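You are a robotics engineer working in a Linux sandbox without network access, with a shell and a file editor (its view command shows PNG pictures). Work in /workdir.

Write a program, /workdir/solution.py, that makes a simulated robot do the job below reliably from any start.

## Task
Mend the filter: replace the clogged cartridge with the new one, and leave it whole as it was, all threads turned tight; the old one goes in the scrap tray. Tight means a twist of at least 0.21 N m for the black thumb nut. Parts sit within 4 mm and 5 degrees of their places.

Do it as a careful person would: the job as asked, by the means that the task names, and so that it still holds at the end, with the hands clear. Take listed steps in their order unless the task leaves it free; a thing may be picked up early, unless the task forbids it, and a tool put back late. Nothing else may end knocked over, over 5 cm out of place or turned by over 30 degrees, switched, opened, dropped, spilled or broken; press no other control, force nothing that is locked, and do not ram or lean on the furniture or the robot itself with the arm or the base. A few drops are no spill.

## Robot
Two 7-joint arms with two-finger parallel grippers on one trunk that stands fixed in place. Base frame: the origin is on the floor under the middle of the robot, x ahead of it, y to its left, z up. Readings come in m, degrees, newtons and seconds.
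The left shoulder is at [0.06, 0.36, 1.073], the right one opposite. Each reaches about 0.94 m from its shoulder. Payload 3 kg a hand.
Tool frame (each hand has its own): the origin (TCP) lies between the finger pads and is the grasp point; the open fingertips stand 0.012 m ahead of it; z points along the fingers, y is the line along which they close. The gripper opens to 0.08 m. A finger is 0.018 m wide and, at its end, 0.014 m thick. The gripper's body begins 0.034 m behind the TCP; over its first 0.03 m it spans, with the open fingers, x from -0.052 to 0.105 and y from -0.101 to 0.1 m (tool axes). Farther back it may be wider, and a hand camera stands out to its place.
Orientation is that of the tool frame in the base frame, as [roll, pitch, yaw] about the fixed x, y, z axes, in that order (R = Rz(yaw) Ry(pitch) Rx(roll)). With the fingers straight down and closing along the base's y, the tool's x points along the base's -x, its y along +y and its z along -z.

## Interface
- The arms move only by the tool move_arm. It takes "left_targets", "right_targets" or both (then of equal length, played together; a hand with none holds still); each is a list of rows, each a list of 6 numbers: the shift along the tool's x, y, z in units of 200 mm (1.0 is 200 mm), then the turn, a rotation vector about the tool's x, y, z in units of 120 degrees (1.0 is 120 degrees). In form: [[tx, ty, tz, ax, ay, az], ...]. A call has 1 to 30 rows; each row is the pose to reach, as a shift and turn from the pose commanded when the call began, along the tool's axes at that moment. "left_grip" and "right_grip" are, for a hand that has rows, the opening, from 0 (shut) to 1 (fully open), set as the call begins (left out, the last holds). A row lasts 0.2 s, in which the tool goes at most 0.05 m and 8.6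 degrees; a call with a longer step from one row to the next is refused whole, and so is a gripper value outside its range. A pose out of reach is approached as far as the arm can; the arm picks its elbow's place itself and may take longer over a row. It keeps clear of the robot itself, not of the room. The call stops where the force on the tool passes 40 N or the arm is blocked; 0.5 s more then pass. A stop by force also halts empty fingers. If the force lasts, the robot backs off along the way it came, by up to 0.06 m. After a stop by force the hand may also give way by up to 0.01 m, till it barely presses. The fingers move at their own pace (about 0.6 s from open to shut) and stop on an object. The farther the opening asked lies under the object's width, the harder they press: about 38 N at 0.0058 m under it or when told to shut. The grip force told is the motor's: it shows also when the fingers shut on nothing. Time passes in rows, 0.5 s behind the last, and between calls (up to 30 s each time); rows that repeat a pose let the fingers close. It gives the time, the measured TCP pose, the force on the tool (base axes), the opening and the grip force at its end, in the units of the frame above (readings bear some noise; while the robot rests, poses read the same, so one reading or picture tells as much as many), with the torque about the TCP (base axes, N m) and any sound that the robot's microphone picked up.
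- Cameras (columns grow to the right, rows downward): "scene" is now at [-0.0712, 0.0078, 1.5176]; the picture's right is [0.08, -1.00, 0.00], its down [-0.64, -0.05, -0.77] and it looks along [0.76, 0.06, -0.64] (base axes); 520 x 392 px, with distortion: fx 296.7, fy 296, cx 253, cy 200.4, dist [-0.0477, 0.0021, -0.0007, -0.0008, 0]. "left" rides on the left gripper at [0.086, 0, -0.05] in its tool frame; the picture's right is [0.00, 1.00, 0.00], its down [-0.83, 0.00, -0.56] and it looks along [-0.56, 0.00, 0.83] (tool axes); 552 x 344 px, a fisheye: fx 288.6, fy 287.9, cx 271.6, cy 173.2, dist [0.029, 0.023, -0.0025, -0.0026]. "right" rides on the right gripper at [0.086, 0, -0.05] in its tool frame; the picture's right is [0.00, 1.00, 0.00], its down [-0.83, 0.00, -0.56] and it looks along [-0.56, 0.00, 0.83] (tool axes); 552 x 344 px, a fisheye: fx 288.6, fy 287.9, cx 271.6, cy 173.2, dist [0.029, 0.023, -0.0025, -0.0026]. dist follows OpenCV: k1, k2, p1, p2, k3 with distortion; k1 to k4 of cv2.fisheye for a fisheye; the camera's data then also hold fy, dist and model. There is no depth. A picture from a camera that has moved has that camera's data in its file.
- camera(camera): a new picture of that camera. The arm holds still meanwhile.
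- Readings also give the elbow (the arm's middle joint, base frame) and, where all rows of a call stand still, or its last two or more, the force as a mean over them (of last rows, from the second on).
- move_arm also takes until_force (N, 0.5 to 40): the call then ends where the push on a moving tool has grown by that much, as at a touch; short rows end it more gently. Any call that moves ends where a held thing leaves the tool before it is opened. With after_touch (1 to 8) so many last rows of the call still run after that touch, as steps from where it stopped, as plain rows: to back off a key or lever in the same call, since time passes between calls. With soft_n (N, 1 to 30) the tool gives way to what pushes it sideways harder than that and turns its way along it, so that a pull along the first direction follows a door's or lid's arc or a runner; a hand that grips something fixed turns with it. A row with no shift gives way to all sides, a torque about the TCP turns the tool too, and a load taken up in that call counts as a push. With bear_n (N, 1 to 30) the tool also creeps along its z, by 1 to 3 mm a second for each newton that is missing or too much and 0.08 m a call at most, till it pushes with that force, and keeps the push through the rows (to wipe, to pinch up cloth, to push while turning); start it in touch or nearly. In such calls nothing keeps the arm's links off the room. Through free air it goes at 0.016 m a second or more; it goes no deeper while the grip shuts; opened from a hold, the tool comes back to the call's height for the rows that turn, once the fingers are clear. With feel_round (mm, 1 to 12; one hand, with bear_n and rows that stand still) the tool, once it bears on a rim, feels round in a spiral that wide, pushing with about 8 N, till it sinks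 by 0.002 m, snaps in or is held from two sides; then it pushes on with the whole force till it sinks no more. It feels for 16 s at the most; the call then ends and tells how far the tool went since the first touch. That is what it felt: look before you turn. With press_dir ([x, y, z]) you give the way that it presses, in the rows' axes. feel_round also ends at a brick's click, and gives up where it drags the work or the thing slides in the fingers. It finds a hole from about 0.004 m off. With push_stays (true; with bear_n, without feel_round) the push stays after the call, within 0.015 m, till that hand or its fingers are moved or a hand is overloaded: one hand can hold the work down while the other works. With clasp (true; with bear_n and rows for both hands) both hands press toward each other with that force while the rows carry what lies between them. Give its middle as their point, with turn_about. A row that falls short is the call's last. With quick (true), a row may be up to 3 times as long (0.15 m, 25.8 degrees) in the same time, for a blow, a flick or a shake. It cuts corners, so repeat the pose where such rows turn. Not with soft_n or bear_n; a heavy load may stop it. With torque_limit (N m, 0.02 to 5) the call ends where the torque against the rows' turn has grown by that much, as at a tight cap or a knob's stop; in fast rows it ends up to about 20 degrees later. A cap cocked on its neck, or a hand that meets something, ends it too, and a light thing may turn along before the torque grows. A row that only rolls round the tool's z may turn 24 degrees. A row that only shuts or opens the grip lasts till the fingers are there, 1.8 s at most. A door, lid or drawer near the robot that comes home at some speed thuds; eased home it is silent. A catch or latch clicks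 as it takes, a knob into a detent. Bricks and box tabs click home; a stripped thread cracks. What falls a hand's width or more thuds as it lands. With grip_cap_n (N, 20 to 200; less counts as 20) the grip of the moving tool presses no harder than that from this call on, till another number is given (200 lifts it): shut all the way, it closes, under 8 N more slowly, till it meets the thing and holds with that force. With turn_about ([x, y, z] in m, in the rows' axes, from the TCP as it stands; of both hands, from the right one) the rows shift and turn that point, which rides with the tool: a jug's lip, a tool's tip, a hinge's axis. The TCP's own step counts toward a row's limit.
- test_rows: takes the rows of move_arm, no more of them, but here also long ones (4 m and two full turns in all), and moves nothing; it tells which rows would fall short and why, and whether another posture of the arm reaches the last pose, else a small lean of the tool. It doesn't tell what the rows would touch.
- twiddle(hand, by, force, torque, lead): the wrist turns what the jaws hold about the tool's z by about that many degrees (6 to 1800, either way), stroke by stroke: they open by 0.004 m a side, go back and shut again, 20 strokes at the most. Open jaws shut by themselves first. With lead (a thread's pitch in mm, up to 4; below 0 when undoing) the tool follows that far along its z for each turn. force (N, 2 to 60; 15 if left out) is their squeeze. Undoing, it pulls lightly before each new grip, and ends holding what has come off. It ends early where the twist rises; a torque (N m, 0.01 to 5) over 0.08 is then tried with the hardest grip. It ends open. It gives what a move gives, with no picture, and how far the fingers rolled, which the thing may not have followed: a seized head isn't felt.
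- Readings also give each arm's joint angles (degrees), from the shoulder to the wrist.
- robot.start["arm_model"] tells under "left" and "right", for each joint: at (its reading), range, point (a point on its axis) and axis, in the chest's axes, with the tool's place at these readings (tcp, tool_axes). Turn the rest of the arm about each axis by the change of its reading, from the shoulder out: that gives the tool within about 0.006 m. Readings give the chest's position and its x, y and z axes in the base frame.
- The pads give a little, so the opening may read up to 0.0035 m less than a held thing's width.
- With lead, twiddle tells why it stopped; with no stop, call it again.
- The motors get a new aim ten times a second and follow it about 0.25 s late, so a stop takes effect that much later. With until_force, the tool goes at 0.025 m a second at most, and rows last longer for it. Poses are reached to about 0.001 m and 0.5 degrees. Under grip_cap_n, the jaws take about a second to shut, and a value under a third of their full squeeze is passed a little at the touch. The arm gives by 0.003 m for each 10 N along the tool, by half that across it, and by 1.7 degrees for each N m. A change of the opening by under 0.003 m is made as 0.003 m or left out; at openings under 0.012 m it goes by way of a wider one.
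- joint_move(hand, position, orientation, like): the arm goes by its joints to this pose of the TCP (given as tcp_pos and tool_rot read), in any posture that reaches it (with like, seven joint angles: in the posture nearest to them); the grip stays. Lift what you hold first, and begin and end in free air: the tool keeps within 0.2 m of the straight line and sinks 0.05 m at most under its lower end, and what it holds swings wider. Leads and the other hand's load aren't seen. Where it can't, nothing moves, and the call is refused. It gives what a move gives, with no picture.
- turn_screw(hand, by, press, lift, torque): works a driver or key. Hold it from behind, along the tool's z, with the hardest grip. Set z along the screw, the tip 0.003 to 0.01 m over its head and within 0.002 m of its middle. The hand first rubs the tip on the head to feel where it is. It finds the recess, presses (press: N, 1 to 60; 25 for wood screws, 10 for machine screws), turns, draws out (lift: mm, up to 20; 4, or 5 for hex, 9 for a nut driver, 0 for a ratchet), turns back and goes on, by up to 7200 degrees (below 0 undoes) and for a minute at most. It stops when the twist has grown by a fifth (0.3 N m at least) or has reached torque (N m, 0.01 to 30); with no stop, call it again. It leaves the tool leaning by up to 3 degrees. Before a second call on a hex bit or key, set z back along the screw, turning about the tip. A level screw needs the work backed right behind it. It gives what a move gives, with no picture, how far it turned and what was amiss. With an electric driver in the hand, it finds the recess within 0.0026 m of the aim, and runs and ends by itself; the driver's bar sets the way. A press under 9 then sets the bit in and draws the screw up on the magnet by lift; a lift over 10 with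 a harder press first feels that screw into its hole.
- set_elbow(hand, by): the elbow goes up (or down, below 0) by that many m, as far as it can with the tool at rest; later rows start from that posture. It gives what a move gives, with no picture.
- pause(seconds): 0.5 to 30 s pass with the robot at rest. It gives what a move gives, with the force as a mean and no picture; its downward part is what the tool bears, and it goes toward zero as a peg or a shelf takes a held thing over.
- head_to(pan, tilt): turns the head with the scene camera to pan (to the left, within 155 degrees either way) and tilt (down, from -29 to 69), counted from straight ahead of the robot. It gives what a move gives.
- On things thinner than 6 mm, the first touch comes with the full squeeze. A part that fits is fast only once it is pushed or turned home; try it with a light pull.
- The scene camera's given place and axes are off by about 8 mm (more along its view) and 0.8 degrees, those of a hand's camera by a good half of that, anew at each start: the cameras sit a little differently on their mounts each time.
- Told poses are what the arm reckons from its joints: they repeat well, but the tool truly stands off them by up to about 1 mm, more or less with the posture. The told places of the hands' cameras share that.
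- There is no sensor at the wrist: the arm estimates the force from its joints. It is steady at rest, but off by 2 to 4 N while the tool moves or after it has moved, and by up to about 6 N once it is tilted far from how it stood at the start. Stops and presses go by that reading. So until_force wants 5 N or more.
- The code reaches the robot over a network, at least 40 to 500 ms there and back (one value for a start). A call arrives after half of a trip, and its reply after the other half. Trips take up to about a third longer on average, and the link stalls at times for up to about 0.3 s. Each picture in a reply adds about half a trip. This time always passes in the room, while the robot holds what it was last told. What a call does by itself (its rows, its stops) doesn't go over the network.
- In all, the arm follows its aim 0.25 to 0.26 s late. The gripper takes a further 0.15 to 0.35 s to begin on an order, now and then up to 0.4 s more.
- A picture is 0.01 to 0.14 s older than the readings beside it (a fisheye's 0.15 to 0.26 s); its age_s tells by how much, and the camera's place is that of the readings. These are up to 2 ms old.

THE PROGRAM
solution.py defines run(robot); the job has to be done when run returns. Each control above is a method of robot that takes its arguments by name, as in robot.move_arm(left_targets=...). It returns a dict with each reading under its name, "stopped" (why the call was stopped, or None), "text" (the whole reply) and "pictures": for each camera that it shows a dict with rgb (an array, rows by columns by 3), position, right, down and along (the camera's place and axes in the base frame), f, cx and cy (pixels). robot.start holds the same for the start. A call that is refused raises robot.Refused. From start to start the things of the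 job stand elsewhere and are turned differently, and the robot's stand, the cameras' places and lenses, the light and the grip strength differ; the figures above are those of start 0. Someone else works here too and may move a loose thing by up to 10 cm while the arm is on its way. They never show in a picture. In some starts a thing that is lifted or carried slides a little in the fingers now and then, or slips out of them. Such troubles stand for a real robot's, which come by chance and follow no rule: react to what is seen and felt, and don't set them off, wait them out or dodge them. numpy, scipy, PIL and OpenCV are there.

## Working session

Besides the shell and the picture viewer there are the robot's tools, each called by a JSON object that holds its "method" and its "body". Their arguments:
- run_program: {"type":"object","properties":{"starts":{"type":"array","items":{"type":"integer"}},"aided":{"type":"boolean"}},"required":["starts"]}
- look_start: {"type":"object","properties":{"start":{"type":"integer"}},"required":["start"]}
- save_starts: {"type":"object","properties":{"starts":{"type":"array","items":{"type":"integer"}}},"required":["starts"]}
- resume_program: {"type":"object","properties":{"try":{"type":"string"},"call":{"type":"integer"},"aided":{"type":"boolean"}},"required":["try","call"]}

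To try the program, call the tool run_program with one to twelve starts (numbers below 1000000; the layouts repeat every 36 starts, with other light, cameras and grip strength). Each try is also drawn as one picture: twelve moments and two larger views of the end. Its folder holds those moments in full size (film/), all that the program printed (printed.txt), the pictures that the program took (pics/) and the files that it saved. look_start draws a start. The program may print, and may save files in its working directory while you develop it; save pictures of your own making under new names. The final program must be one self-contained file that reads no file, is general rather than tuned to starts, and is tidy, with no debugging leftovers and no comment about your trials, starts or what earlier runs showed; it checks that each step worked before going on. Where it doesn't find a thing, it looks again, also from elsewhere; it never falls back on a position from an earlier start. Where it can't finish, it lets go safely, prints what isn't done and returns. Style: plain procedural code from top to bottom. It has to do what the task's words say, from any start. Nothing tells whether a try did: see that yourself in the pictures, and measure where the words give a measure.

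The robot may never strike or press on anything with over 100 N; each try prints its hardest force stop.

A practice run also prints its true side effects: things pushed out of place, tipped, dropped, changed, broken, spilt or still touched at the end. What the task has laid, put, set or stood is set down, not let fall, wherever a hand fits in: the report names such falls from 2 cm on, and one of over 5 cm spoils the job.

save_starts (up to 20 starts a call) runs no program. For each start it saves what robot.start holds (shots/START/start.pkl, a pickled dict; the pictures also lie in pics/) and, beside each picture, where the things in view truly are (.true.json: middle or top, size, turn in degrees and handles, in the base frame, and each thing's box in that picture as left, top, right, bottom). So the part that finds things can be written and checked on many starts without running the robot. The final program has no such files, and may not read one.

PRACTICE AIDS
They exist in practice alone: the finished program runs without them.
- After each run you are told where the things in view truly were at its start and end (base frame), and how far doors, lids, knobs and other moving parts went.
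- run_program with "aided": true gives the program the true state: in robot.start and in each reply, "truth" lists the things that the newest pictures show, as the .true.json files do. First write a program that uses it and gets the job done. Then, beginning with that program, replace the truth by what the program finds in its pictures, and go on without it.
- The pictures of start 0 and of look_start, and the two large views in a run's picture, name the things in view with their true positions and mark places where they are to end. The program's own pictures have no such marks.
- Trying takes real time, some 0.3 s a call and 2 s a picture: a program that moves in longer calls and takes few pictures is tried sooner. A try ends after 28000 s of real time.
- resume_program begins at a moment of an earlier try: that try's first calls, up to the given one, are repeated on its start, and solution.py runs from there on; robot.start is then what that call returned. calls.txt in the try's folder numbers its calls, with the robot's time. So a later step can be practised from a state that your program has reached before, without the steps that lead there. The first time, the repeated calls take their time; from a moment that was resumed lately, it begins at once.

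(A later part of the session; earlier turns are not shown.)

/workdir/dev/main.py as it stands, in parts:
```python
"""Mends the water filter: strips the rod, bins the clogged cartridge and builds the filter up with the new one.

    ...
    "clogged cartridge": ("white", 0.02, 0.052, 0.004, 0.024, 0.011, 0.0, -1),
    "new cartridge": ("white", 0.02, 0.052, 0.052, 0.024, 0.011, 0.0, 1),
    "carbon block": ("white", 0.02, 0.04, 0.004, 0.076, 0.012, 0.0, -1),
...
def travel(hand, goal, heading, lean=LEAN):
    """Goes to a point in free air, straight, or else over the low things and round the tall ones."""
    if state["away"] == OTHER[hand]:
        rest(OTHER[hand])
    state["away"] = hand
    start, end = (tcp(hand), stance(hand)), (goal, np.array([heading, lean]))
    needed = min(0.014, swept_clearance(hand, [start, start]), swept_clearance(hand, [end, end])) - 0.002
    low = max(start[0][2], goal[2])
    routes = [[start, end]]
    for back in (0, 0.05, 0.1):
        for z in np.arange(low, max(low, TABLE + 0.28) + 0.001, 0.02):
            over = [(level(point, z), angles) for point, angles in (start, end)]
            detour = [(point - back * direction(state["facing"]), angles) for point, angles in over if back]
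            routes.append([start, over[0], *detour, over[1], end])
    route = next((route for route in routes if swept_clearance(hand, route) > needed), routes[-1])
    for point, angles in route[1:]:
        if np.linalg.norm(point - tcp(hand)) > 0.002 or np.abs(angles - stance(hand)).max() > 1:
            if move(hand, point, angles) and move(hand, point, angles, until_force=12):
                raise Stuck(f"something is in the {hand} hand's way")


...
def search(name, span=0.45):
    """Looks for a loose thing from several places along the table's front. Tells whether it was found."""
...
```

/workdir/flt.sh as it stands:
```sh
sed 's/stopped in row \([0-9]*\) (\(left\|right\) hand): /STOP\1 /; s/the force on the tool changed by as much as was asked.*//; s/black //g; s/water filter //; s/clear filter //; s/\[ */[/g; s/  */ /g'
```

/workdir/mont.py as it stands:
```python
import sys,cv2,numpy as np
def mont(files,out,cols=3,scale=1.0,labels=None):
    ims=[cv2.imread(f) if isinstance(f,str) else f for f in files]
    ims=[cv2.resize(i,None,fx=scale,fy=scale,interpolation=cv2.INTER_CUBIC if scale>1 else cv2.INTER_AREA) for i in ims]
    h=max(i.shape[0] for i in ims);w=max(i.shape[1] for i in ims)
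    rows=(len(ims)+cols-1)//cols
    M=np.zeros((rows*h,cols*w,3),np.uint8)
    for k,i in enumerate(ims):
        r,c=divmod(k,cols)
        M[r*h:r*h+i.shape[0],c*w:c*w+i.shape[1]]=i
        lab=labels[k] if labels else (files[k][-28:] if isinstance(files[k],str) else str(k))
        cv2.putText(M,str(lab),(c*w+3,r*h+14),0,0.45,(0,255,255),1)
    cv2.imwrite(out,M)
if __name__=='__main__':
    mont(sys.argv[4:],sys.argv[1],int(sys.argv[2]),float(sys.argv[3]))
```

```bash
cd /workdir; cat > lg.py <<'E'
import sys,re
# usage: lg.py run [mode] [from] [to] ; mode s = steps only (with times), f = full
f=sys.argv[1]; mode=sys.argv[2] if len(sys.argv)>2 else 's'
lo=int(sys.argv[3]) if len(sys.argv)>3 else 0; hi=int(sys.argv[4]) if len(sys.argv)>4 else 1e9
n=0;t=0
for l in open(f'runs/{f}/log.txt'):
    l=l.rstrip(); m=re.match(r' *#(\d+)',l)
    if m:
        n=int(m[1]); k=re.search(r' t=(\d+)',l)
        if k and ' cam ' not in l: t=int(k[1])
    if not lo<=n<=hi: continue
    l=re.sub(r'stopped in row (\d+) \(\w+ hand\): ',r'r\1 ',l).replace('the force on the tool changed by as much as was asked','force').replace('; the commanded pose is now the m','').replace('clogged cartridge','old').replace('new cartridge','new').replace('carbon ','').replace('sealing ','').replace('thumb ','').replace('until_force','uf').replace(', ',',')
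    l=re.sub(r'; the comm.*','',l)
    if mode=='f':
        if ' cam ' in l: print(re.sub(r' t=\d+','',l),end=' '); continue
        print(l[:230])
    elif mode=='n':
        if ' cam ' in l: print(re.sub(r' t=\d+','',l),end=' '); continue
        print(re.sub(r' J \[.*?\]','',l)[:200])
    elif not m and not re.match(r' *(= |> rest|< |> lift)',l): print(l[:150],f'#{n} t{t}')
    elif mode=='v' and not m and re.match(r' *(= |< )',l): print(l[:150])
    elif m and ('STOP' in l and mode=='v' or 'REFUSED' in l): print(re.sub(r' J \[.*?\]','',l)[:200])
E
python3 lg.py 009_start1 v
```

```text
> survey #0 t0
 > chart (view,view,view,view) #10 t21
 < chart {} [0.7120 -0.0520 0.8675] 1 0.567 0.244
 > calibrate left #10 t21
  = spot base [0.7098 -0.0516 0.8675] err(-6.2 -1.6) 0.0s
  = fit housing ([0.7103 -0.0512 0.9840],0.867) err(-5.7 -1.2) 0.0s
  = spot base [0.7095 -0.0528 0.8675] err(-6.5 -2.8) 0.0s
  = fit housing ([0.7102 -0.0522 0.9840],0.589) err(-5.8 -2.2) 0.0s
  = spot base [0.7111 -0.0493 0.8675] err(-4.9 0.7) 0.0s
  = fit housing ([0.7118 -0.0492 0.9840],0.544) err(-4.2 0.8) 0.0s
  = spot base [0.7100 -0.0506 0.8675] err(-6.0 -0.6) 0.0s
  = fit housing ([0.7108 -0.0503 0.9840],0.633) err(-5.2 -0.3) 0.0s
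 < calibrate {'left': [1.1,-3.1,2.8,3.3,-7.0,-4.6]} [0.7146 -0.0517 0.8675] 1 0.567 0.244
 > calibrate right #22 t37
  = spot base [0.7119 -0.0514 0.8675] err(-4.1 -1.4) 0.1s
  = fit housing ([0.7116 -0.0516 0.9840],0.856) err(-4.4 -1.6) 0.0s
  = spot base [0.7120 -0.0534 0.8675] err(-4.0 -3.4) 0.0s
  = fit housing ([0.7119 -0.0523 0.9840],0.711) err(-4.1 -2.3) 0.0s
  = spot base [0.7115 -0.0495 0.8675] err(-4.5 0.5) 0.0s
  = fit housing ([0.7121 -0.0505 0.9840],0.622) err(-3.9 -0.5) 0.0s
  = spot base [0.7113 -0.0517 0.8675] err(-4.7 -1.7) 0.0s
  = fit housing ([0.7121 -0.0510 0.9840],0.756) err(-3.9 -1.0) 0.0s
 < calibrate {'left': [1.1,-3.1,2.8,3.3,-7.0,-4.6],'right': [1.6,-2.3,0.6,4.3,-2.0,-0.9]} [0.7152 -0.0511 0.8675] 1 0.567 0.244
 > chart (view,view,view,view) #35 t55
 < chart {'left': [1.1,-3.1,2.8,3.3,-7.0,-4.6],'right': [1.6,-2.3,0.6,4.3,-2.0,-0.9]} [0.7152 -0.0511 0.8675] 1 0.566 0.245
 = spot tray [0.7432 0.1679 0.8760] err(-7.8 2.9) 0.6s
 = spot tray [0.7494 0.1210 0.8760] err(-1.6 -44.0) 0.6s
 = spot tray [0.7482 0.1709 0.8760] err(-2.8 5.9) 0.6s
 = spot tray None  0.6s
 = spot tray None  0.5s
 = spot tray None  0.6s
 = spot tray [0.7482 0.1569 0.8760] err(-2.8 -8.1) 0.5s
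 = spot tray [0.7492 0.1589 0.8760] err(-1.8 -6.1) 0.5s
 = spot tray [0.7502 0.1539 0.8760] err(-0.8 -11.1) 0.5s
 = spot tray None  0.5s
 = spot new [0.7334 -0.0225 0.9020] err(-40.6 165.5) 0.5s
 = spot new [0.7717 -0.1886 0.9020] err(-2.3 -0.6) 0.5s
 = spot new [0.7714 -0.1902 0.9020] err(-2.6 -2.2) 0.5s
 = spot new [0.7713 -0.1903 0.9020] err(-2.7 -2.3) 0.7s
 = spot new [0.7712 -0.1899 0.9020] err(-2.8 -1.9) 0.7s
 = spot new [0.7710 -0.1897 0.9020] err(-3.0 -1.7) 0.7s
 = spot new [0.7734 -0.1881 0.9020] err(-0.6 -0.1) 0.6s
 = spot new [0.7734 -0.1887 0.9020] err(-0.6 -0.7) 0.7s
 = spot new [0.7722 -0.1890 0.9020] err(-1.8 -1.0) 0.7s
 = spot new [0.7733 -0.1889 0.9020] err(-0.7 -0.9) 0.7s
 > chart (view,view,view,view) #35 t55
 < chart {'left': [1.1,-3.1,2.8,3.3,-7.0,-4.6],'right': [1.6,-2.3,0.6,4.3,-2.0,-0.9]} [0.7152 -0.0511 0.8675] 1 0.566 0.245
> unscrew right #35 t55
 > reach_nut right 1.002 #35 t55
  = spot base [0.7173 -0.0495 0.8675] err(1.3 0.5) 0.0s
  = spot base [0.7147 -0.0501 0.8675] err(-1.3 -0.1) 0.0s
 #53 twiddle R by=-900 force=25 torque=0.700 lead=-1.250 t=294 [0.7161 -0.0497 1.0117] h50.4 l0.5 gap31.3 F [1,0,-2] STOP:it has come off its thread and is still held fingers rolled: -720.0
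 > park 0 #55 t297
  = parking_place nut [0.6560 -0.1848 0.8680]  0.7s
  > set_down [0.6560 -0.1848 0.8680] 0 #55 t297
  < set_down True
 < park True
> carry housing park #61 t312
 > take housing right #61 t312
  = spot base [0.7151 -0.0514 0.8675] err(-0.9 -1.4) 0.1s
 < take True
 > park #74 t337
  = parking_place housing [0.7001 -0.3814 0.9600]  0.4s
  > set_down [0.7001 -0.3814 0.9600] 57.000 #74 t337
  < set_down True
 < park True
> carry disc park #79 t346
 > take disc left #79 t346
  = spot base [0.7142 -0.0513 0.8675] err(-1.8 -1.3) 0.0s
 < take True
 > park #88 t363
  = parking_place disc [0.6392 0.0387 0.8620]  0.3s
  > set_down [0.6392 0.0387 0.8620] 57.000 #88 t363
  < set_down True
 < park True
> carry block park #93 t371
 > take block left #93 t371
  = spot base [0.7144 -0.0515 0.8675] err(-1.6 -1.5) 0.0s
 < take True
 > park #104 t387
  = parking_place block [0.6094 0.1135 0.8900]  0.3s
  > set_down [0.6094 0.1135 0.8900] 57.000 #104 t387
   #107 mv L rows=1 uf=9 t=393 [0.6110 0.1142 0.8776] h-30.1 l57.1 gap39.9 F [2,0,1] STOP:r1 force
  < set_down True
 < park True
> carry old discard #109 t395
 > take old left #109 t395
  = spot base [0.7147 -0.0516 0.8675] err(-1.3 -1.6) 0.0s
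 < take True
 > discard #121 t417
  = spot tray [0.7482 0.1639 0.8760] err(-2.8 -1.1) 0.1s
  > set_down [0.7482 0.1639 0.9060] #125 t420
  < set_down True
  > in_tray old left #129 t427
   = spot tray None  0.1s
   > search tray #132 t428
    = spot tray [0.7442 0.1629 0.8760] err(-6.8 -2.1) 0.6s
   < search True
   = spot old None  0.2s
   > search old #135 t432
    = spot old [0.7488 0.1627 0.9020] err(-1.2 -2.3) 0.6s
   < search True
  < in_tray True
 < discard True
> carry new thread_on #137 t432
 > take new right #137 t432
  = spot new [0.7738 -0.1885 0.9020] err(-0.2 -0.5) 0.1s
  = fit new ([0.7741 -0.1888 0.9020],0.356) err(0.1 -0.8) 0.0s
 < take True
 > thread_on #148 t452
  > aim_at_rod 25.220 #148 t452
   = fit new ([0.6740 -0.0732 1.0653],0.622) err(-0.0 -1.2) 0.0s
   = fit base ([0.7151 -0.0518 0.8675],0.578) err(-0.9 -1.8) 0.0s
  < aim_at_rod True
  #157 mv R rows=5 uf=7 t=466 [0.7150 -0.0498 0.9156] h25.4 l57.0 gap41.5 F [0,-1,0] STOP:r5 force
  = spot base [0.7149 -0.0512 0.8675] err(-1.1 -1.2) 0.0s
 < thread_on True
> carry block thread_on #161 t470
 > take block left #161 t470
  = spot block [0.6102 0.1128 0.8900] err(0.2 -1.2) 0.1s
  = fit block ([0.6098 0.1127 0.8900],0.356) err(-0.2 -1.3) 0.0s
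 < take True
 > thread_on #174 t489
  > aim_at_rod -20.127 #174 t489
   = fit block ([0.6714 -0.0370 1.0533],0.533) err(-1.6 -2.0) 0.0s
   = fit base ([0.7142 -0.0515 0.8675],0.600) err(-1.8 -1.5) 0.0s
  < aim_at_rod True
  #183 mv L rows=3 uf=7 t=502 [0.7160 -0.0499 0.9548] h-20.1 l57.0 gap39.8 F [1,-1,1] STOP:r3 force
  #184 mv L rows=3 bear_n=7 feel_round=4 press_dir=(-0.839,0.002,0.545) t=509 [0.7156 -0.0502 0.9548] h-20.5 l57.0 gap39.8 F [1,-2,2] STOP:r3 it sank and bears again,or is held from two sides
  #186 mv L rows=1 uf=10 t=511 [0.7156 -0.0501 0.9548] h-19.9 l57.1 gap39.8 F [1,-1,2] STOP:r1 force
  #187 mv L rows=3 bear_n=7 feel_round=4 press_dir=(-0.840,0.002,0.543) t=517 [0.7159 -0.0498 0.9548] h-20.5 l57.0 gap39.8 F [2,0,2] STOP:r3 it sank and bears again,or is held from two sides
  #188 mv L rows=1 uf=10 t=519 [0.7159 -0.0499 0.9548] h-20.0 l57.0 gap39.8 F [2,-1,1] STOP:r1 force
  #189 mv L rows=1 uf=10 t=520 [0.7158 -0.0499 0.9548] h-20.5 l57.1 gap39.8 F [1,0,1] STOP:r1 force
  #190 mv L rows=3 bear_n=7 feel_round=4 press_dir=(-0.840,0.001,0.543) t=525 [0.7169 -0.0508 0.9547] h-20.7 l57.0 gap39.8 F [0,0,0] STOP:r3 it sank and bears again,or is held from two sides
  #191 mv L rows=1 uf=10 t=526 [0.7168 -0.0510 0.9547] h-20.2 l57.0 gap39.8 F [0,0,0] STOP:r1 force
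  > park #192 t529
   = parking_place block [0.6092 0.0985 0.8900]  0.3s
   > set_down [0.6092 0.0985 0.8900] 57.000 #192 t529
    #195 mv L rows=1 uf=9 t=534 [0.6112 0.0987 0.8786] h-37.6 l57.2 gap39.6 F [1,0,2] STOP:r1 force
    #196 mv L rows=1 uf=9 t=536 [0.6111 0.0992 0.8786] h-37.5 l57.1 gap39.6 F [2,0,2] STOP:r1 force
    #197 mv L rows=1 uf=9 t=537 [0.6110 0.0991 0.8786] h-37.5 l57.2 gap39.6 F [2,0,1] STOP:r1 force
   < set_down True
  < park True
  > search base #199 t539
   = spot base [0.7150 -0.0509 0.8675] err(-1.0 -0.9) 0.3s
  < search True
 < thread_on False
 > take block left #203 t545
  = spot block [0.6102 0.0983 0.8900] err(0.2 -1.7) 0.1s
  = fit block ([0.6102 0.0983 0.8900],0.378) err(0.2 -1.7) 0.0s
 < take True
 > thread_on #217 t565
  > aim_at_rod -20.105 #217 t565
   = fit block ([0.6712 -0.0357 1.0536],0.478) err(-0.8 -1.7) 0.0s
   = fit base ([0.7140 -0.0514 0.8675],0.600) err(-2.0 -1.4) 0.0s
  < aim_at_rod True
  #226 mv L rows=3 uf=7 t=578 [0.7153 -0.0504 0.9538] h-20.5 l57.2 gap39.8 F [1,-1,2] STOP:r3 force
  = spot base [0.7145 -0.0514 0.8675] err(-1.5 -1.4) 0.0s
 < thread_on True
> carry disc thread_on #230 t580
 > take disc left #230 t580
  = spot disc [0.6407 0.0382 0.8620] err(-0.3 -1.8) 0.1s
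  = fit disc ([0.6404 0.0382 0.8620],0.389) err(-0.6 -1.8) 0.0s
 < take True
 > thread_on #244 t597
  > aim_at_rod -32.155 #244 t597
   = fit disc ([0.6753 -0.0280 1.0258],0.511) err(-0.7 -1.0) 0.0s
   = fit base ([0.7143 -0.0507 0.8675],0.622) err(-1.7 -0.7) 0.0s
  < aim_at_rod True
  #251 mv L rows=2 uf=7 t=606 [0.7131 -0.0494 0.9843] h-32.1 l56.8 gap40.8 F [1,0,1] STOP:r2 force
  = spot base [0.7145 -0.0510 0.8675] err(-1.5 -1.0) 0.0s
 < thread_on True
> carry housing thread_on #255 t608
 > take housing right #255 t608
  = spot housing [0.7448 -0.3690 0.9600] err(-1.2 -1.0) 0.1s
 < take False
 > take housing right #260 t617
  = spot housing [0.7454 -0.3684 0.9600] err(-0.6 -0.4) 0.1s
  = fit housing ([0.7450 -0.3684 0.9600],0.611) err(-1.0 -0.4) 0.0s
 < take True
 > thread_on #271 t631
  > aim_at_rod 25.271 #271 t631
   = fit housing ([0.6281 -0.0935 1.1225],0.589) err(-0.9 -1.5) 0.0s
   = fit base ([0.7147 -0.0516 0.8675],0.356) err(-1.3 -1.6) 0.0s
  < aim_at_rod True
  #280 mv R rows=5 uf=7 t=648 [0.7129 -0.0508 0.9715] h24.9 l57.1 gap57.8 F [0,-2,0] STOP:r5 force
  #281 mv R rows=3 bear_n=7 feel_round=4 press_dir=(-0.840,-0.001,0.543) t=657 [0.7117 -0.0523 0.9672] h24.7 l56.8 gap57.8 F [1,-1,0] STOP:r3 it sank and bears again,or is held from two sides
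  = spot base [0.7150 -0.0513 0.8675] err(-1.0 -1.3) 0.0s
 < thread_on True
> carry nut thread_on #286 t662
 > take nut right #286 t662
  = spot nut [0.6544 -0.1856 0.8680] err(-0.6 -0.6) 0.1s
  = fit nut ([0.6542 -0.1860 0.8680],0.544) err(-0.8 -1.0) 0.0s
 < take True
 > thread_on #300 t679
  > aim_at_rod 25.233 #300 t679
   = fit nut ([0.6737 -0.0706 1.0283],0.389) err(-1.3 -1.6) 0.0s
   = fit base ([0.7144 -0.0516 0.8675],0.300) err(-1.6 -1.6) 0.0s
  < aim_at_rod True
  #310 mv R rows=1 uf=7 t=690 [0.7132 -0.0513 1.0104] h25.6 l56.6 gap30.4 F [2,3,-3] STOP:r1 force
  = spot base [0.7151 -0.0512 0.8675] err(-0.9 -1.2) 0.0s
 < thread_on True
> tighten right #314 t692
 > reach_nut right 1.010 #314 t692
  = spot base [0.7173 -0.0497 0.8675] err(1.3 0.3) 0.0s
  = spot base [0.7146 -0.0501 0.8675] err(-1.4 -0.1) 0.0s
 #332 twiddle R by=720 force=20 torque=0.320 lead=1.250 t=902 [0.7160 -0.0502 0.9987] h-83.8 l1.5 gap47.9 F [0,0,-1] STOP:the twist at the wrist rose to the torque asked for fingers rolled: 42.0
 #333 twiddle R by=60 force=20 torque=0.320 lead=1.250 t=915 [0.7159 -0.0504 0.9987] h-86.5 l1.4 gap47.7 F [1,0,0] STOP:the twist at the wrist rose to the torque asked for fingers rolled: 1.0
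END t=919 #336 t919
```

```bash
cd /workdir; python3 lg.py 009_start1 f 35 60; python3 lg.py 009_start1 n 230 255; python3 lg.py 009_start1 f 314 340
```

```text
  #35 cam right   = spot base [0.7113 -0.0517 0.8675] err(-4.7 -1.7) 0.0s
  = fit housing ([0.7121 -0.0510 0.9840],0.756) err(-3.9 -1.0) 0.0s
 < calibrate {'left': [1.1,-3.1,2.8,3.3,-7.0,-4.6],'right': [1.6,-2.3,0.6,4.3,-2.0,-0.9]} [0.7152 -0.0511 0.8675] 1 0.567 0.244
 > chart (view,view,view,view)
 < chart {'left': [1.1,-3.1,2.8,3.3,-7.0,-4.6],'right': [1.6,-2.3,0.6,4.3,-2.0,-0.9]} [0.7152 -0.0511 0.8675] 1 0.566 0.245
 = spot tray [0.7432 0.1679 0.8760] err(-7.8 2.9) 0.6s
 = spot tray [0.7494 0.1210 0.8760] err(-1.6 -44.0) 0.6s
 = spot tray [0.7482 0.1709 0.8760] err(-2.8 5.9) 0.6s
 = spot tray None  0.6s
 = spot tray None  0.5s
 = spot tray None  0.6s
 = spot tray [0.7482 0.1569 0.8760] err(-2.8 -8.1) 0.5s
 = spot tray [0.7492 0.1589 0.8760] err(-1.8 -6.1) 0.5s
 = spot tray [0.7502 0.1539 0.8760] err(-0.8 -11.1) 0.5s
 = spot tray None  0.5s
 = spot new [0.7334 -0.0225 0.9020] err(-40.6 165.5) 0.5s
 = spot new [0.7717 -0.1886 0.9020] err(-2.3 -0.6) 0.5s
 = spot new [0.7714 -0.1902 0.9020] err(-2.6 -2.2) 0.5s
 = spot new [0.7713 -0.1903 0.9020] err(-2.7 -2.3) 0.7s
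 = spot new [0.7712 -0.1899 0.9020] err(-2.8 -1.9) 0.7s
 = spot new [0.7710 -0.1897 0.9020] err(-3.0 -1.7) 0.7s
 = spot new [0.7734 -0.1881 0.9020] err(-0.6 -0.1) 0.6s
 = spot new [0.7734 -0.1887 0.9020] err(-0.6 -0.7) 0.7s
 = spot new [0.7722 -0.1890 0.9020] err(-1.8 -1.0) 0.7s
 = spot new [0.7733 -0.1889 0.9020] err(-0.7 -0.9) 0.7s
 > chart (view,view,view,view)
 < chart {'left': [1.1,-3.1,2.8,3.3,-7.0,-4.6],'right': [1.6,-2.3,0.6,4.3,-2.0,-0.9]} [0.7152 -0.0511 0.8675] 1 0.566 0.245
> unscrew right
 > reach_nut right 1.002
  > rest right
   #36 mv R rows=13 t=74 [0.5014 -0.3607 1.1107] h0.5 l56.9 gap80.0 F [0,-1,-1] J [42,-48,-51,158,-106,20,-103]
  #37 joint_move R position=(0.500,-0.360,1.110) orientation=(180,0,180) like=(5,-10,5,120) t=77 [0.4998 -0.3599 1.1098] h-179.9 l-0.1 gap80.0 F [1,0,-1] J [1,-20,-1,134,0,66,0]
  #38 mv R rows=1 grip=0.675 t=78 [0.4997 -0.3600 1.1099] h-179.9 l-0.1 gap54.0 F [0,0,-1] J [1,-20,-1,134,0,66,0]
  #39 mv R rows=13 t=82 [0.7155 -0.0517 1.0428] h-200.0 l0.1 gap54.0 F [1,0,-2] J [18,35,11,73,-6,73,48]
  #41 cam right   = spot base [0.7173 -0.0495 0.8675] err(1.3 0.5) 0.0s
  #42 mv R rows=17 t=87 [0.7160 -0.0511 1.0437] h-110.4 l0.1 gap54.0 F [0,0,-1] J [9,36,24,73,-14,74,-37]
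  #43 mv R rows=17 t=91 [0.7150 -0.0507 1.0441] h-19.6 l0.1 gap54.0 F [1,1,-1] J [0,39,37,73,-23,75,-124]
  #45 cam right   = spot base [0.7147 -0.0501 0.8675] err(-1.3 -0.1) 0.0s
  #46 mv R rows=14 t=96 [0.7158 -0.0500 1.0438] h-89.9 l-0.3 gap54.0 F [1,1,-1] J [7,37,26,73,-15,74,-57]
  #47 mv R rows=2 uf=12 t=99 [0.7162 -0.0501 0.9994] h-90.2 l0.1 gap54.0 F [0,0,-2] J [8,38,25,77,-16,69,-56]
  #48 mv R rows=1 t=99 [0.7161 -0.0502 0.9994] h-90.2 l0.1 gap54.0 F [0,0,-2] J [8,38,25,77,-16,68,-56]
  #49 mv R rows=1 t=100 [0.7159 -0.0492 0.9985] h-89.7 l0.1 gap54.0 F [0,0,-1] J [8,38,25,77,-16,68,-56]
  #50 mv R rows=1 t=101 [0.7161 -0.0502 0.9984] h-90.2 l-0.5 gap54.0 F [1,0,-1] J [7,38,25,77,-16,68,-56]
 #51 twiddle R by=-900 force=25 torque=0.700 lead=-1.250 t=169 [0.7160 -0.0497 1.0022] h49.9 l-0.4 gap48.4 F [0,0,-2] J [-2,43,40,76,-28,72,-191]  fingers rolled: -860.0
 #52 twiddle R by=-900 force=25 torque=0.700 lead=-1.250 t=233 [0.7157 -0.0499 1.0048] h50.4 l0.3 gap48.4 F [1,1,-2] J [-2,42,39,76,-26,71,-192]  fingers rolled: -720.0
 #53 twiddle R by=-900 force=25 torque=0.700 lead=-1.250 t=294 [0.7161 -0.0497 1.0117] h50.4 l0.5 gap31.3 F [1,0,-2] J [-2,42,39,76,-26,72,-192] STOP:it has come off its thread and is still held fingers rolled: -720.0
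 #54 mv R rows=1 grip=0.000 t=296 [0.7161 -0.0497 1.0116] h50.4 l0.5 gap31.3 F [1,0,-2] J [-2,42,39,76,-26,72,-192]
 > lift
  #55 mv R rows=3 t=297 [0.7161 -0.0497 1.0293] h50.4 l0.5 gap31.3 F [-1,0,-2] J [-2,41,39,74,-25,74,-193]
 > park 0
  = parking_place nut [0.6560 -0.1848 0.8680]  0.7s
  > set_down [0.6560 -0.1848 0.8680] 0
   #56 mv R rows=19 t=302 [0.6856 -0.1173 1.0298] h-47.7 l0.6 gap31.3 F [0,0,-1] J [0,25,25,92,-12,64,-104]
   #57 mv R rows=19 t=306 [0.6563 -0.1851 1.0290] h-145.7 l0.0 gap31.3 F [1,0,-1] J [5,15,12,105,-3,60,-16]
   #58 mv R rows=5 t=308 [0.6564 -0.1853 0.8794] h-146.0 l0.2 gap31.3 F [0,0,-1] J [6,27,10,111,-7,42,-13]
   #59 mv R rows=1 uf=9 t=309 [0.6556 -0.1844 0.8647] h-146.0 l0.1 gap31.3 F [1,-2,1] J [7,29,10,112,-8,40,-12]
   #60 mv R rows=1 grip=0.675 t=311 [0.6557 -0.1843 0.8637] h-146.4 l0.0 gap54.3 F [1,0,0] J [7,29,10,112,-7,40,-12]
  #230 cam left   = spot base [0.7145 -0.0514 0.8675] err(-1.5 -1.4) 0.0s
 < thread_on True
> carry disc thread_on
 > take disc left
  #231 mv L rows=1 grip=0.775 t=583 [0.7158 -0.0506 1.0286] h-20.5 l57.2 gap61.6 F [2,-1,0]
  #232 mv L rows=4 t=584 [0.6365 0.0398 1.0283] h-23.0 l57.0 gap61.6 F [2,-1,0]
  #233 mv L rows=5 t=586 [0.6375 0.0405 0.8981] h-23.0 l56.8 gap61.6 F [0,0,1]
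  #235 cam left   = spot disc [0.6407 0.0382 0.8620] err(-0.3 -1.8) 0.1s
  #236 mv L rows=1 t=588 [0.6371 0.0398 0.8980] h-22.9 l57.4 gap61.6 F [1,0,1]
  #237 mv L rows=2 uf=14 t=590 [0.6382 0.0393 0.8685] h-23.1 l56.3 gap61.6 F [2,-1,9]
  #238 mv L rows=1 t=591 [0.6382 0.0392 0.8683] h-23.0 l56.2 gap61.6 F [2,-1,15]
  #239 mv L rows=1 t=592 [0.6382 0.0393 0.8686] h-23.1 l56.5 gap61.6 F [3,-1,21]
  #240 mv L rows=1 t=593 [0.6382 0.0392 0.8684] h-23.0 l56.2 gap61.6 F [3,0,28]
  #242 cam left   = fit disc ([0.6404 0.0382 0.8620],0.389) err(-0.6 -1.8) 0.0s
  #243 mv L rows=1 grip=0.000 t=596 [0.6383 0.0393 0.8685] h-23.0 l56.3 gap40.8 F [3,0,30]
 < take True
 > lift
  #244 mv L rows=2 t=597 [0.6377 0.0393 0.8728] h-22.5 l59.0 gap40.8 F [2,-1,1]
 > thread_on
  > aim_at_rod -32.155
   #245 mv L rows=6 t=599 [0.6743 -0.0264 1.0299] h-32.6 l56.9 gap40.8 F [0,0,0]
   #247 cam left    = fit disc ([0.6753 -0.0280 1.0258],0.511) err(-0.7 -1.0) 0.0s
   = fit base ([0.7143 -0.0507 0.8675],0.622) err(-1.7 -0.7) 0.0s
   #248 mv L rows=4 t=602 [0.7134 -0.0485 1.0266] h-32.2 l56.8 gap40.8 F [1,0,-1]
   #249 mv L rows=1 t=603 [0.7132 -0.0494 1.0198] h-32.1 l57.1 gap40.8 F [2,0,1]
   #250 mv L rows=1 t=603 [0.7130 -0.0488 1.0197] h-32.1 l57.2 gap40.8 F [1,0,1]
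  < aim_at_rod True
  #251 mv L rows=2 uf=7 t=606 [0.7131 -0.0494 0.9843] h-32.1 l56.8 gap40.8 F [1,0,1] STOP:r2 force
  #252 mv L rows=1 grip=0.775 t=607 [0.7127 -0.0484 0.9841] h-32.1 l56.8 gap61.8 F [1,0,1]
  #253 mv L rows=3 t=608 [0.7130 -0.0483 1.0291] h-32.0 l56.7 gap61.8 F [1,-1,0]
  #255 cam left   = spot base [0.7145 -0.0510 0.8675] err(-1.5 -1.0) 0.0s
 < thread_on True
> carry housing thread_on
 > take housing right
  #314 cam right   = spot base [0.7151 -0.0512 0.8675] err(-0.9 -1.2) 0.0s
 < thread_on True
> tighten right
 > reach_nut right 1.010
  > rest right
   #315 mv R rows=13 t=697 [0.4992 -0.3594 1.1089] h0.0 l57.3 gap54.4 F [0,-1,0] J [-138,48,129,158,-108,21,-101]
  #316 joint_move R position=(0.500,-0.360,1.110) orientation=(180,0,180) like=(5,-10,5,120) t=704 [0.5002 -0.3598 1.1095] h-180.0 l0.1 gap54.4 F [1,0,-1] J [1,-20,-1,134,0,66,0]
  #317 mv R rows=1 grip=0.675 t=705 [0.5002 -0.3599 1.1096] h-179.9 l0.2 gap54.4 F [1,0,-1] J [1,-20,-1,134,0,66,0]
  #318 mv R rows=13 t=708 [0.7153 -0.0522 1.0441] h-200.0 l-0.3 gap54.4 F [1,-1,-1] J [18,34,10,74,-6,73,48]
  #320 cam right   = spot base [0.7173 -0.0497 0.8675] err(1.3 0.3) 0.0s
  #321 mv R rows=17 t=714 [0.7155 -0.0519 1.0440] h-110.1 l-0.1 gap54.4 F [1,1,-1] J [9,36,24,73,-14,73,-38]
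  #322 mv R rows=17 t=718 [0.7147 -0.0508 1.0443] h-19.9 l0.2 gap54.4 F [1,0,-1] J [0,39,37,73,-23,75,-124]
  #324 cam right   = spot base [0.7146 -0.0501 0.8675] err(-1.4 -0.1) 0.0s
  #325 mv R rows=14 t=722 [0.7166 -0.0492 1.0443] h-90.4 l-0.2 gap54.4 F [1,-1,-1] J [8,37,25,72,-15,74,-57]
  #326 mv R rows=2 uf=12 t=725 [0.7160 -0.0507 1.0069] h-89.8 l-0.1 gap54.4 F [0,0,0] J [6,38,27,76,-18,69,-56]
  #327 mv R rows=1 t=726 [0.7157 -0.0496 1.0068] h-89.8 l-0.1 gap54.4 F [0,0,0] J [6,38,27,76,-18,69,-56]
  #328 mv R rows=1 t=726 [0.7161 -0.0499 1.0072] h-90.2 l0.2 gap54.4 F [0,-1,0] J [6,39,27,76,-18,70,-56]
 #329 twiddle R by=720 force=20 torque=0.320 lead=1.250 t=780 [0.7161 -0.0494 1.0048] h-90.7 l0.5 gap47.7 F [0,-2,0] J [11,38,21,75,-14,70,-57]  fingers rolled: 720.0
 #330 twiddle R by=720 force=20 torque=0.320 lead=1.250 t=834 [0.7161 -0.0498 1.0016] h-90.3 l1.0 gap47.7 F [0,0,-1] J [12,38,19,74,-13,71,-58]  fingers rolled: 720.0
 #331 twiddle R by=720 force=20 torque=0.320 lead=1.250 t=887 [0.7160 -0.0499 0.9991] h-91.0 l1.5 gap47.9 F [0,-2,-1] J [13,39,18,74,-12,72,-57]  fingers rolled: 720.0
 #332 twiddle R by=720 force=20 torque=0.320 lead=1.250 t=902 [0.7160 -0.0502 0.9987] h-83.8 l1.5 gap47.9 F [0,0,-1] J [12,39,19,74,-13,71,-64] STOP:the twist at the wrist rose to the torque asked for fingers rolled: 42.0
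 #333 twiddle R by=60 force=20 torque=0.320 lead=1.250 t=915 [0.7159 -0.0504 0.9987] h-86.5 l1.4 gap47.7 F [1,0,0] J [12,38,19,76,-13,69,-61] STOP:the twist at the wrist rose to the torque asked for fingers rolled: 1.0
 #334 mv R rows=1 grip=0.675 t=916 [0.7159 -0.0504 0.9987] h-86.5 l1.4 gap53.7 F [1,0,0] J [12,38,19,76,-13,69,-61]
 #335 mv R rows=3 t=917 [0.7157 -0.0507 1.0431] h-86.5 l1.4 gap53.7 F [0,0,-1] J [12,36,19,72,-13,75,-62]
#336 mv R rows=4 t=919 [0.7159 -0.0506 1.1099] h-86.5 l1.4 gap53.7 F [1,-1,-1] J [14,36,19,63,-12,84,-63]
END t=919
```

```bash
cd /workdir; python3 mont.py m1.png 2 1 runs/009_start0/pics/025_left.png runs/009_start0/pics/028_left.png runs/009_start13/pics/018_right.png runs/009_start13/pics/021_right.png
```

```text
(no output)
```

View /workdir/m1.png

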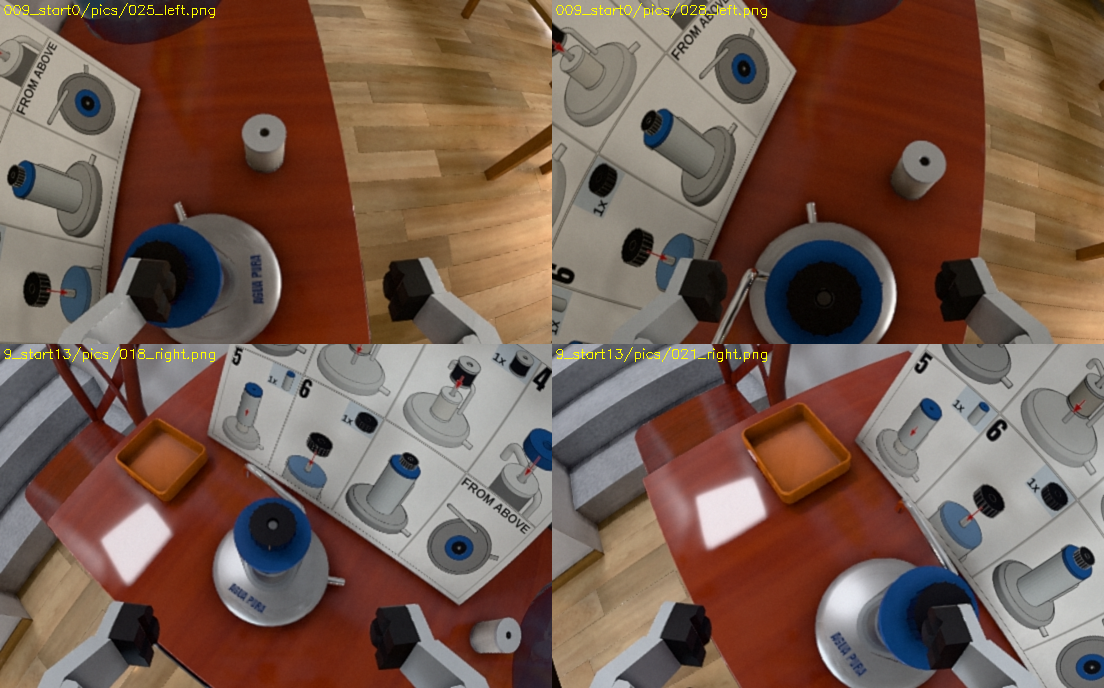

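```bash
cd /workdir; python3 lg.py 009_start5 v | grep -v "spot tray\|chart" | sed -n '18,140p' | cut -c1-170
```

```text
  = fit housing ([0.7186 0.0491 0.9840],0.489) err(2.6 -0.9) 0.0s
  = spot base [0.7186 0.0507 0.8675] err(2.6 0.7) 0.0s
  = fit housing ([0.7181 0.0509 0.9840],0.411) err(2.1 0.9) 0.0s
 < calibrate {'left': [1.5,-0.1,-4.4,-7.2,3.5,-3.6],'right': [0.1,0.9,-3.0,-0.4,-4.1,12.9]} [0.7156 0.0492 0.8675] 1 0.561 0.340
 = spot new None  0.6s
 = spot new [0.7214 -0.1725 0.9020] err(1.4 -1.5) 0.5s
 = spot new None  0.6s
 = spot new None  0.6s
 = spot new None  0.7s
 = spot new None  0.6s
 = spot new [0.7209 -0.1727 0.9020] err(0.9 -1.7) 0.6s
 = spot new [0.7197 -0.1732 0.9020] err(-0.3 -2.2) 0.6s
 = spot new [0.7191 -0.1723 0.9020] err(-0.9 -1.3) 0.6s
 = spot new [0.7195 -0.1729 0.9020] err(-0.5 -1.9) 0.5s
> unscrew left #35 t55
 > reach_nut left 1.002 #35 t55
  = spot base [0.7178 0.0498 0.8675] err(1.8 -0.2) 0.0s
  = spot base [0.7154 0.0480 0.8675] err(-0.6 -2.0) 0.0s
 #50 twiddle L by=-900 force=25 torque=0.700 lead=-1.250 t=295 [0.7164 0.0504 1.0134] h260.8 l0.4 gap31.5 F [0,0,-1] STOP:it has come off its thread and is still held fin
 > park 0 #52 t298
  = parking_place nut [0.6266 -0.0561 0.8680]  0.8s
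  > set_down [0.6266 -0.0561 0.8680] 0 #52 t298
  < set_down True
 < park True
> carry housing park #58 t312
 > take housing right #58 t312
  = spot base [0.7156 0.0483 0.8675] err(-0.4 -1.7) 0.0s
 < take True
 > park #69 t336
  = parking_place housing [0.7606 -0.1017 0.9600]  0.3s
  > set_down [0.7606 -0.1017 0.9600] 57.000 #69 t336
  < set_down True
 < park True
> carry disc park #74 t346
 > take disc left #74 t346
  = spot base [0.7156 0.0494 0.8675] err(-0.4 -0.6) 0.0s
 < take True
 > park #86 t366
  = parking_place disc [0.6406 0.1394 0.8620]  0.5s
  > set_down [0.6406 0.1394 0.8620] 57.000 #86 t366
   #89 mv L rows=1 uf=9 t=372 [0.6378 0.1411 0.8686] h-20.9 l56.5 gap40.0 F [2,-1,-3] STOP:r1 force
   #90 mv L rows=1 uf=9 t=373 [0.6377 0.1411 0.8684] h-20.8 l56.4 gap40.0 F [3,-2,-3] STOP:r1 force
   #91 mv L rows=1 uf=9 t=374 [0.6378 0.1413 0.8686] h-20.9 l56.5 gap40.0 F [3,-1,-4] STOP:r1 force
  < set_down True
 < park True
> carry block park #93 t377
 > take block left #93 t377
  = spot base [0.7160 0.0492 0.8675] err(-0.0 -0.8) 0.0s
 < take True
 > park #104 t393
  = parking_place block [0.6110 0.2142 0.8900]  0.5s
  > set_down [0.6110 0.2142 0.8900] 57.000 #104 t393
  < set_down True
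 < park True
> carry old discard #109 t400
 > take old left #109 t400
  = spot base [0.7157 0.0492 0.8675] err(-0.3 -0.8) 0.0s
 < take True
 > discard #119 t419
  > set_down [0.7476 0.2642 0.9060] #123 t423
  < set_down True
  > in_tray old left #127 t432
   > search tray #130 t433
   < search True
   = spot old None  0.1s
   > search old #139 t444
    = spot old None  0.8s
    = spot old None  0.6s
    = spot old None  0.5s
    = spot old None  0.6s
    = spot old [0.7487 0.2631 0.9020] err(0.7 -0.9) 0.5s
   < search True
  < in_tray True
 < discard True
> carry new thread_on #155 t467
 > take new right #155 t467
  = spot new [0.7202 -0.1717 0.9020] err(0.2 -0.7) 0.1s
  = fit new ([0.7202 -0.1723 0.9020],0.378) err(0.2 -1.3) 0.0s
 < take True
 > thread_on #168 t485
  > aim_at_rod 19.970 #168 t485
   = fit new ([0.6740 0.0315 1.0668],0.722) err(-1.0 -1.5) 0.0s
   = fit base ([0.7154 0.0482 0.8675],0.544) err(-0.6 -1.8) 0.0s
  < aim_at_rod True
  #175 mv R rows=5 uf=7 t=499 [0.7152 0.0493 0.9152] h19.8 l57.1 gap39.8 F [0,1,0] STOP:r5 force
  #178 mv R rows=1 uf=10 t=518 [0.7156 0.0505 0.9150] h19.9 l57.3 gap39.8 F [-5,-6,1] STOP:r1 force
  #181 mv R rows=1 uf=10 t=538 [0.7154 0.0504 0.9151] h19.9 l56.8 gap39.8 F [-3,-2,1] STOP:r1 force
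  #182 mv R rows=3 bear_n=7 feel_round=4 press_dir=(-0.837,-0.004,0.548) t=543 [0.7144 0.0490 0.9152] h20.2 l57.1 gap39.8 F [0,3,1] STOP:r3 it sank and bears again,or is 
  #183 mv R rows=1 uf=10 t=544 [0.7144 0.0490 0.9151] h20.1 l57.2 gap39.8 F [-1,2,1] STOP:r1 force
  > park #184 t548
   = parking_place new [0.6854 -0.1168 0.9020]  0.3s
   > set_down [0.6854 -0.1168 0.9020] 57.000 #184 t548
    #187 mv R rows=1 uf=9 t=554 [0.6841 -0.1152 0.8911] h39.1 l57.0 gap39.8 F [0,1,0] STOP:r1 force
    #188 mv R rows=1 uf=9 t=556 [0.6843 -0.1155 0.8910] h39.2 l57.1 gap39.8 F [0,1,0] STOP:r1 force
    #189 mv R rows=1 uf=9 t=557 [0.6843 -0.1156 0.8910] h39.3 l57.1 gap39.8 F [1,1,1] STOP:r1 force
   < set_down True
  < park True
  > search base #191 t560
   = spot base [0.7155 0.0487 0.8675] err(-0.5 -1.3) 0.3s
  < search True
 < thread_on False
 > take new right #195 t566
  = spot new [0.6854 -0.1158 0.9020] err(0.4 -0.8) 0.1s
  = fit new ([0.6853 -0.1161 0.9020],0.400) err(0.3 -1.1) 0.0s
 < take True
 > thread_on #209 t586
  > aim_at_rod 19.946 #209 t586
   = fit new ([0.6721 0.0332 1.0659],0.700) err(-0.9 -0.8) 0.0s
   = fit base ([0.7152 0.0485 0.8675],0.567) err(-0.8 -1.5) 0.0s
  < aim_at_rod True
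  #218 mv R rows=5 uf=7 t=601 [0.7152 0.0496 0.9154] h20.1 l57.0 gap39.8 F [0,2,2] STOP:r5 force
  #219 mv R rows=3 bear_n=7 feel_round=4 press_dir=(-0.839,0.000,0.545) t=607 [0.7156 0.0506 0.9153] h19.8 l57.1 gap39.8 F [-2,2,0] STOP:r3 it sank and bears again,or is 
  #220 mv R rows=1 uf=10 t=608 [0.7156 0.0506 0.9153] h19.8 l57.1 gap39.8 F [-2,2,0] STOP:r1 force
  #221 mv R rows=1 uf=10 t=609 [0.7155 0.0506 0.9153] h19.8 l57.1 gap39.8 F [-2,2,0] STOP:r1 force
  #222 mv R rows=3 bear_n=7 feel_round=4 press_dir=(-0.840,-0.001,0.543) t=614 [0.7150 0.0496 0.9152] h20.0 l57.2 gap39.8 F [0,2,2] STOP:r3 it sank and bears again,or is 
  #224 mv R rows=1 uf=10 t=616 [0.7150 0.0495 0.9152] h19.9 l57.2 gap39.8 F [-1,2,2] STOP:r1 force
  #226 mv R rows=1 uf=10 t=635 [0.7153 0.0504 0.9151] h20.0 l57.2 gap39.8 F [0,1,1] STOP:r1 force
  > park #227 t639
   = parking_place new [0.6852 -0.1165 0.9020]  0.4s
   > set_down [0.6852 -0.1165 0.9020] 57.000 #227 t639
    #230 mv R rows=1 uf=9 t=645 [0.6847 -0.1151 0.8912] h39.1 l57.2 gap39.8 F [-1,1,1] STOP:r1 force
    #231 mv R rows=1 uf=9 t=646 [0.6850 -0.1152 0.8912] h39.6 l57.2 gap39.8 F [-2,0,0] STOP:r1 force
    #232 mv R rows=1 uf=9 t=647 [0.6849 -0.1151 0.8912] h39.0 l57.2 gap39.8 F [0,2,0] STOP:r1 force
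```

```bash
cd /workdir; ls runs/009_start5/pics/*.png | sed 's/.*\///' | tr '\n' ' '; echo; grep -c . runs/009_start5/calls.txt; grep -n camera runs/009_start5/calls.txt | sed -n '18,30p'; python3 lg.py 009_start5 n 119 155 | grep -v "^ *#.* mv" | cut -c1-150
```

```text
000_left.png 000_right.png 000_scene.png 007_left.png 014_right.png 018_right.png 021_right.png 025_right.png 028_right.png 033_left.png 037_left.png 040_left.png 044_left.png 052_left.png 058_left.png 082_right.png 099_left.png 118_left.png 135_left.png 146_left.png 154_left.png 157_left.png 160_left.png 163_left.png 166_left.png 169_left.png 172_left.png 176_left.png 180_right.png 184_right.png 191_right.png 198_right.png 223_left.png 229_right.png 236_right.png 241_right.png 269_left.png 274_right.png 281_right.png 287_right.png 315_left.png 320_right.png 325_right.png 330_right.png 357_left.png 363_right.png 370_right.png 375_right.png 402_left.png 407_right.png 414_right.png 419_right.png 445_left.png 450_right.png 457_right.png 462_right.png 489_left.png 494_right.png 502_right.png 507_right.png 534_left.png 
493
130:130 434.3 s camera
133:133 437.5 s camera
136:136 440.8 s camera
139:139 444.8 s camera
142:142 448.4 s camera
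145:145 452.0 s camera
148:148 456.2 s camera
151:151 460.3 s camera
155:155 467.9 s camera
159:159 474.5 s camera
166:166 481.9 s camera
172:172 490.2 s camera
195:195 567.1 s camera
 > discard
  #123 cam left   = spot tray [0.7476 0.2642 0.8760] err(-3.4 -0.8) 0.1s
  > set_down [0.7476 0.2642 0.9060]
  < set_down True
  > in_tray old left
   #130 cam left    = spot tray None  0.1s
   > search tray
    #133 cam left     = spot tray None  0.5s
    #136 cam left     = spot tray None  0.4s
    #139 cam left     = spot tray [0.7466 0.2602 0.8760] err(-4.4 -4.8) 0.5s
   < search True
   = spot old None  0.1s
   > search old
    #142 cam left     = spot old None  0.8s
    #145 cam left     = spot old None  0.6s
    #148 cam left     = spot old None  0.5s
    #151 cam left     = spot old None  0.6s
    > rest left
    #155 cam right     = spot old [0.7487 0.2631 0.9020] err(0.7 -0.9) 0.5s
   < search True
  < in_tray True
 < discard True
> carry new thread_on
 > take new right
```

```bash
cd /workdir; cat > pic.py <<'E'
import sys,glob,re,json,cv2,numpy as np
from mont import mont
def pics(run):
    calls=[int(m[1]) for l in open(f'runs/{run}/log.txt') if (m:=re.match(r' *#(\d+) cam',l))]
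    files=[f for f in sorted(glob.glob(f'runs/{run}/pics/*.png'),key=lambda f:int(f.split('/')[-1].split('_')[0])) if '/000_' not in f]
    return dict(zip(calls,files))
def load(f):
    d=json.load(open(f[:-4]+'.json')); d={k:(np.array(v) if isinstance(v,list) else v) for k,v in d.items()}
    d['rgb']=cv2.imread(f)[...,::-1].copy(); return d
if __name__=='__main__':
    # pic.py cols scale run:call ...
    F=[];L=[]
    for a in sys.argv[3:]:
        if ':' in a: run,a=a.split(':')
        F.append(pics(run)[int(a)]); L.append(f'{run}#{a}')
    mont(F,'m1.png',int(sys.argv[1]),float(sys.argv[2]),L)
E
python3 pic.py 3 0.75 009_start5:130 133 136 139 142 145; cat runs/009_start5/pics/154_left.json
```

```text
{"position": [0.6918, 0.2711, 1.1298], "right": [-0.14, -0.9901, -0.005], "down": [-0.9114, 0.1308, -0.3901], "along": [0.3869, -0.05, -0.9208], "f": 288.6, "cx": 271.6, "cy": 173.2, "fy": 287.9, "dist": [0.029, 0.023, -0.0025, -0.0026], "model": "fisheye", "age_s": 0.178}
```

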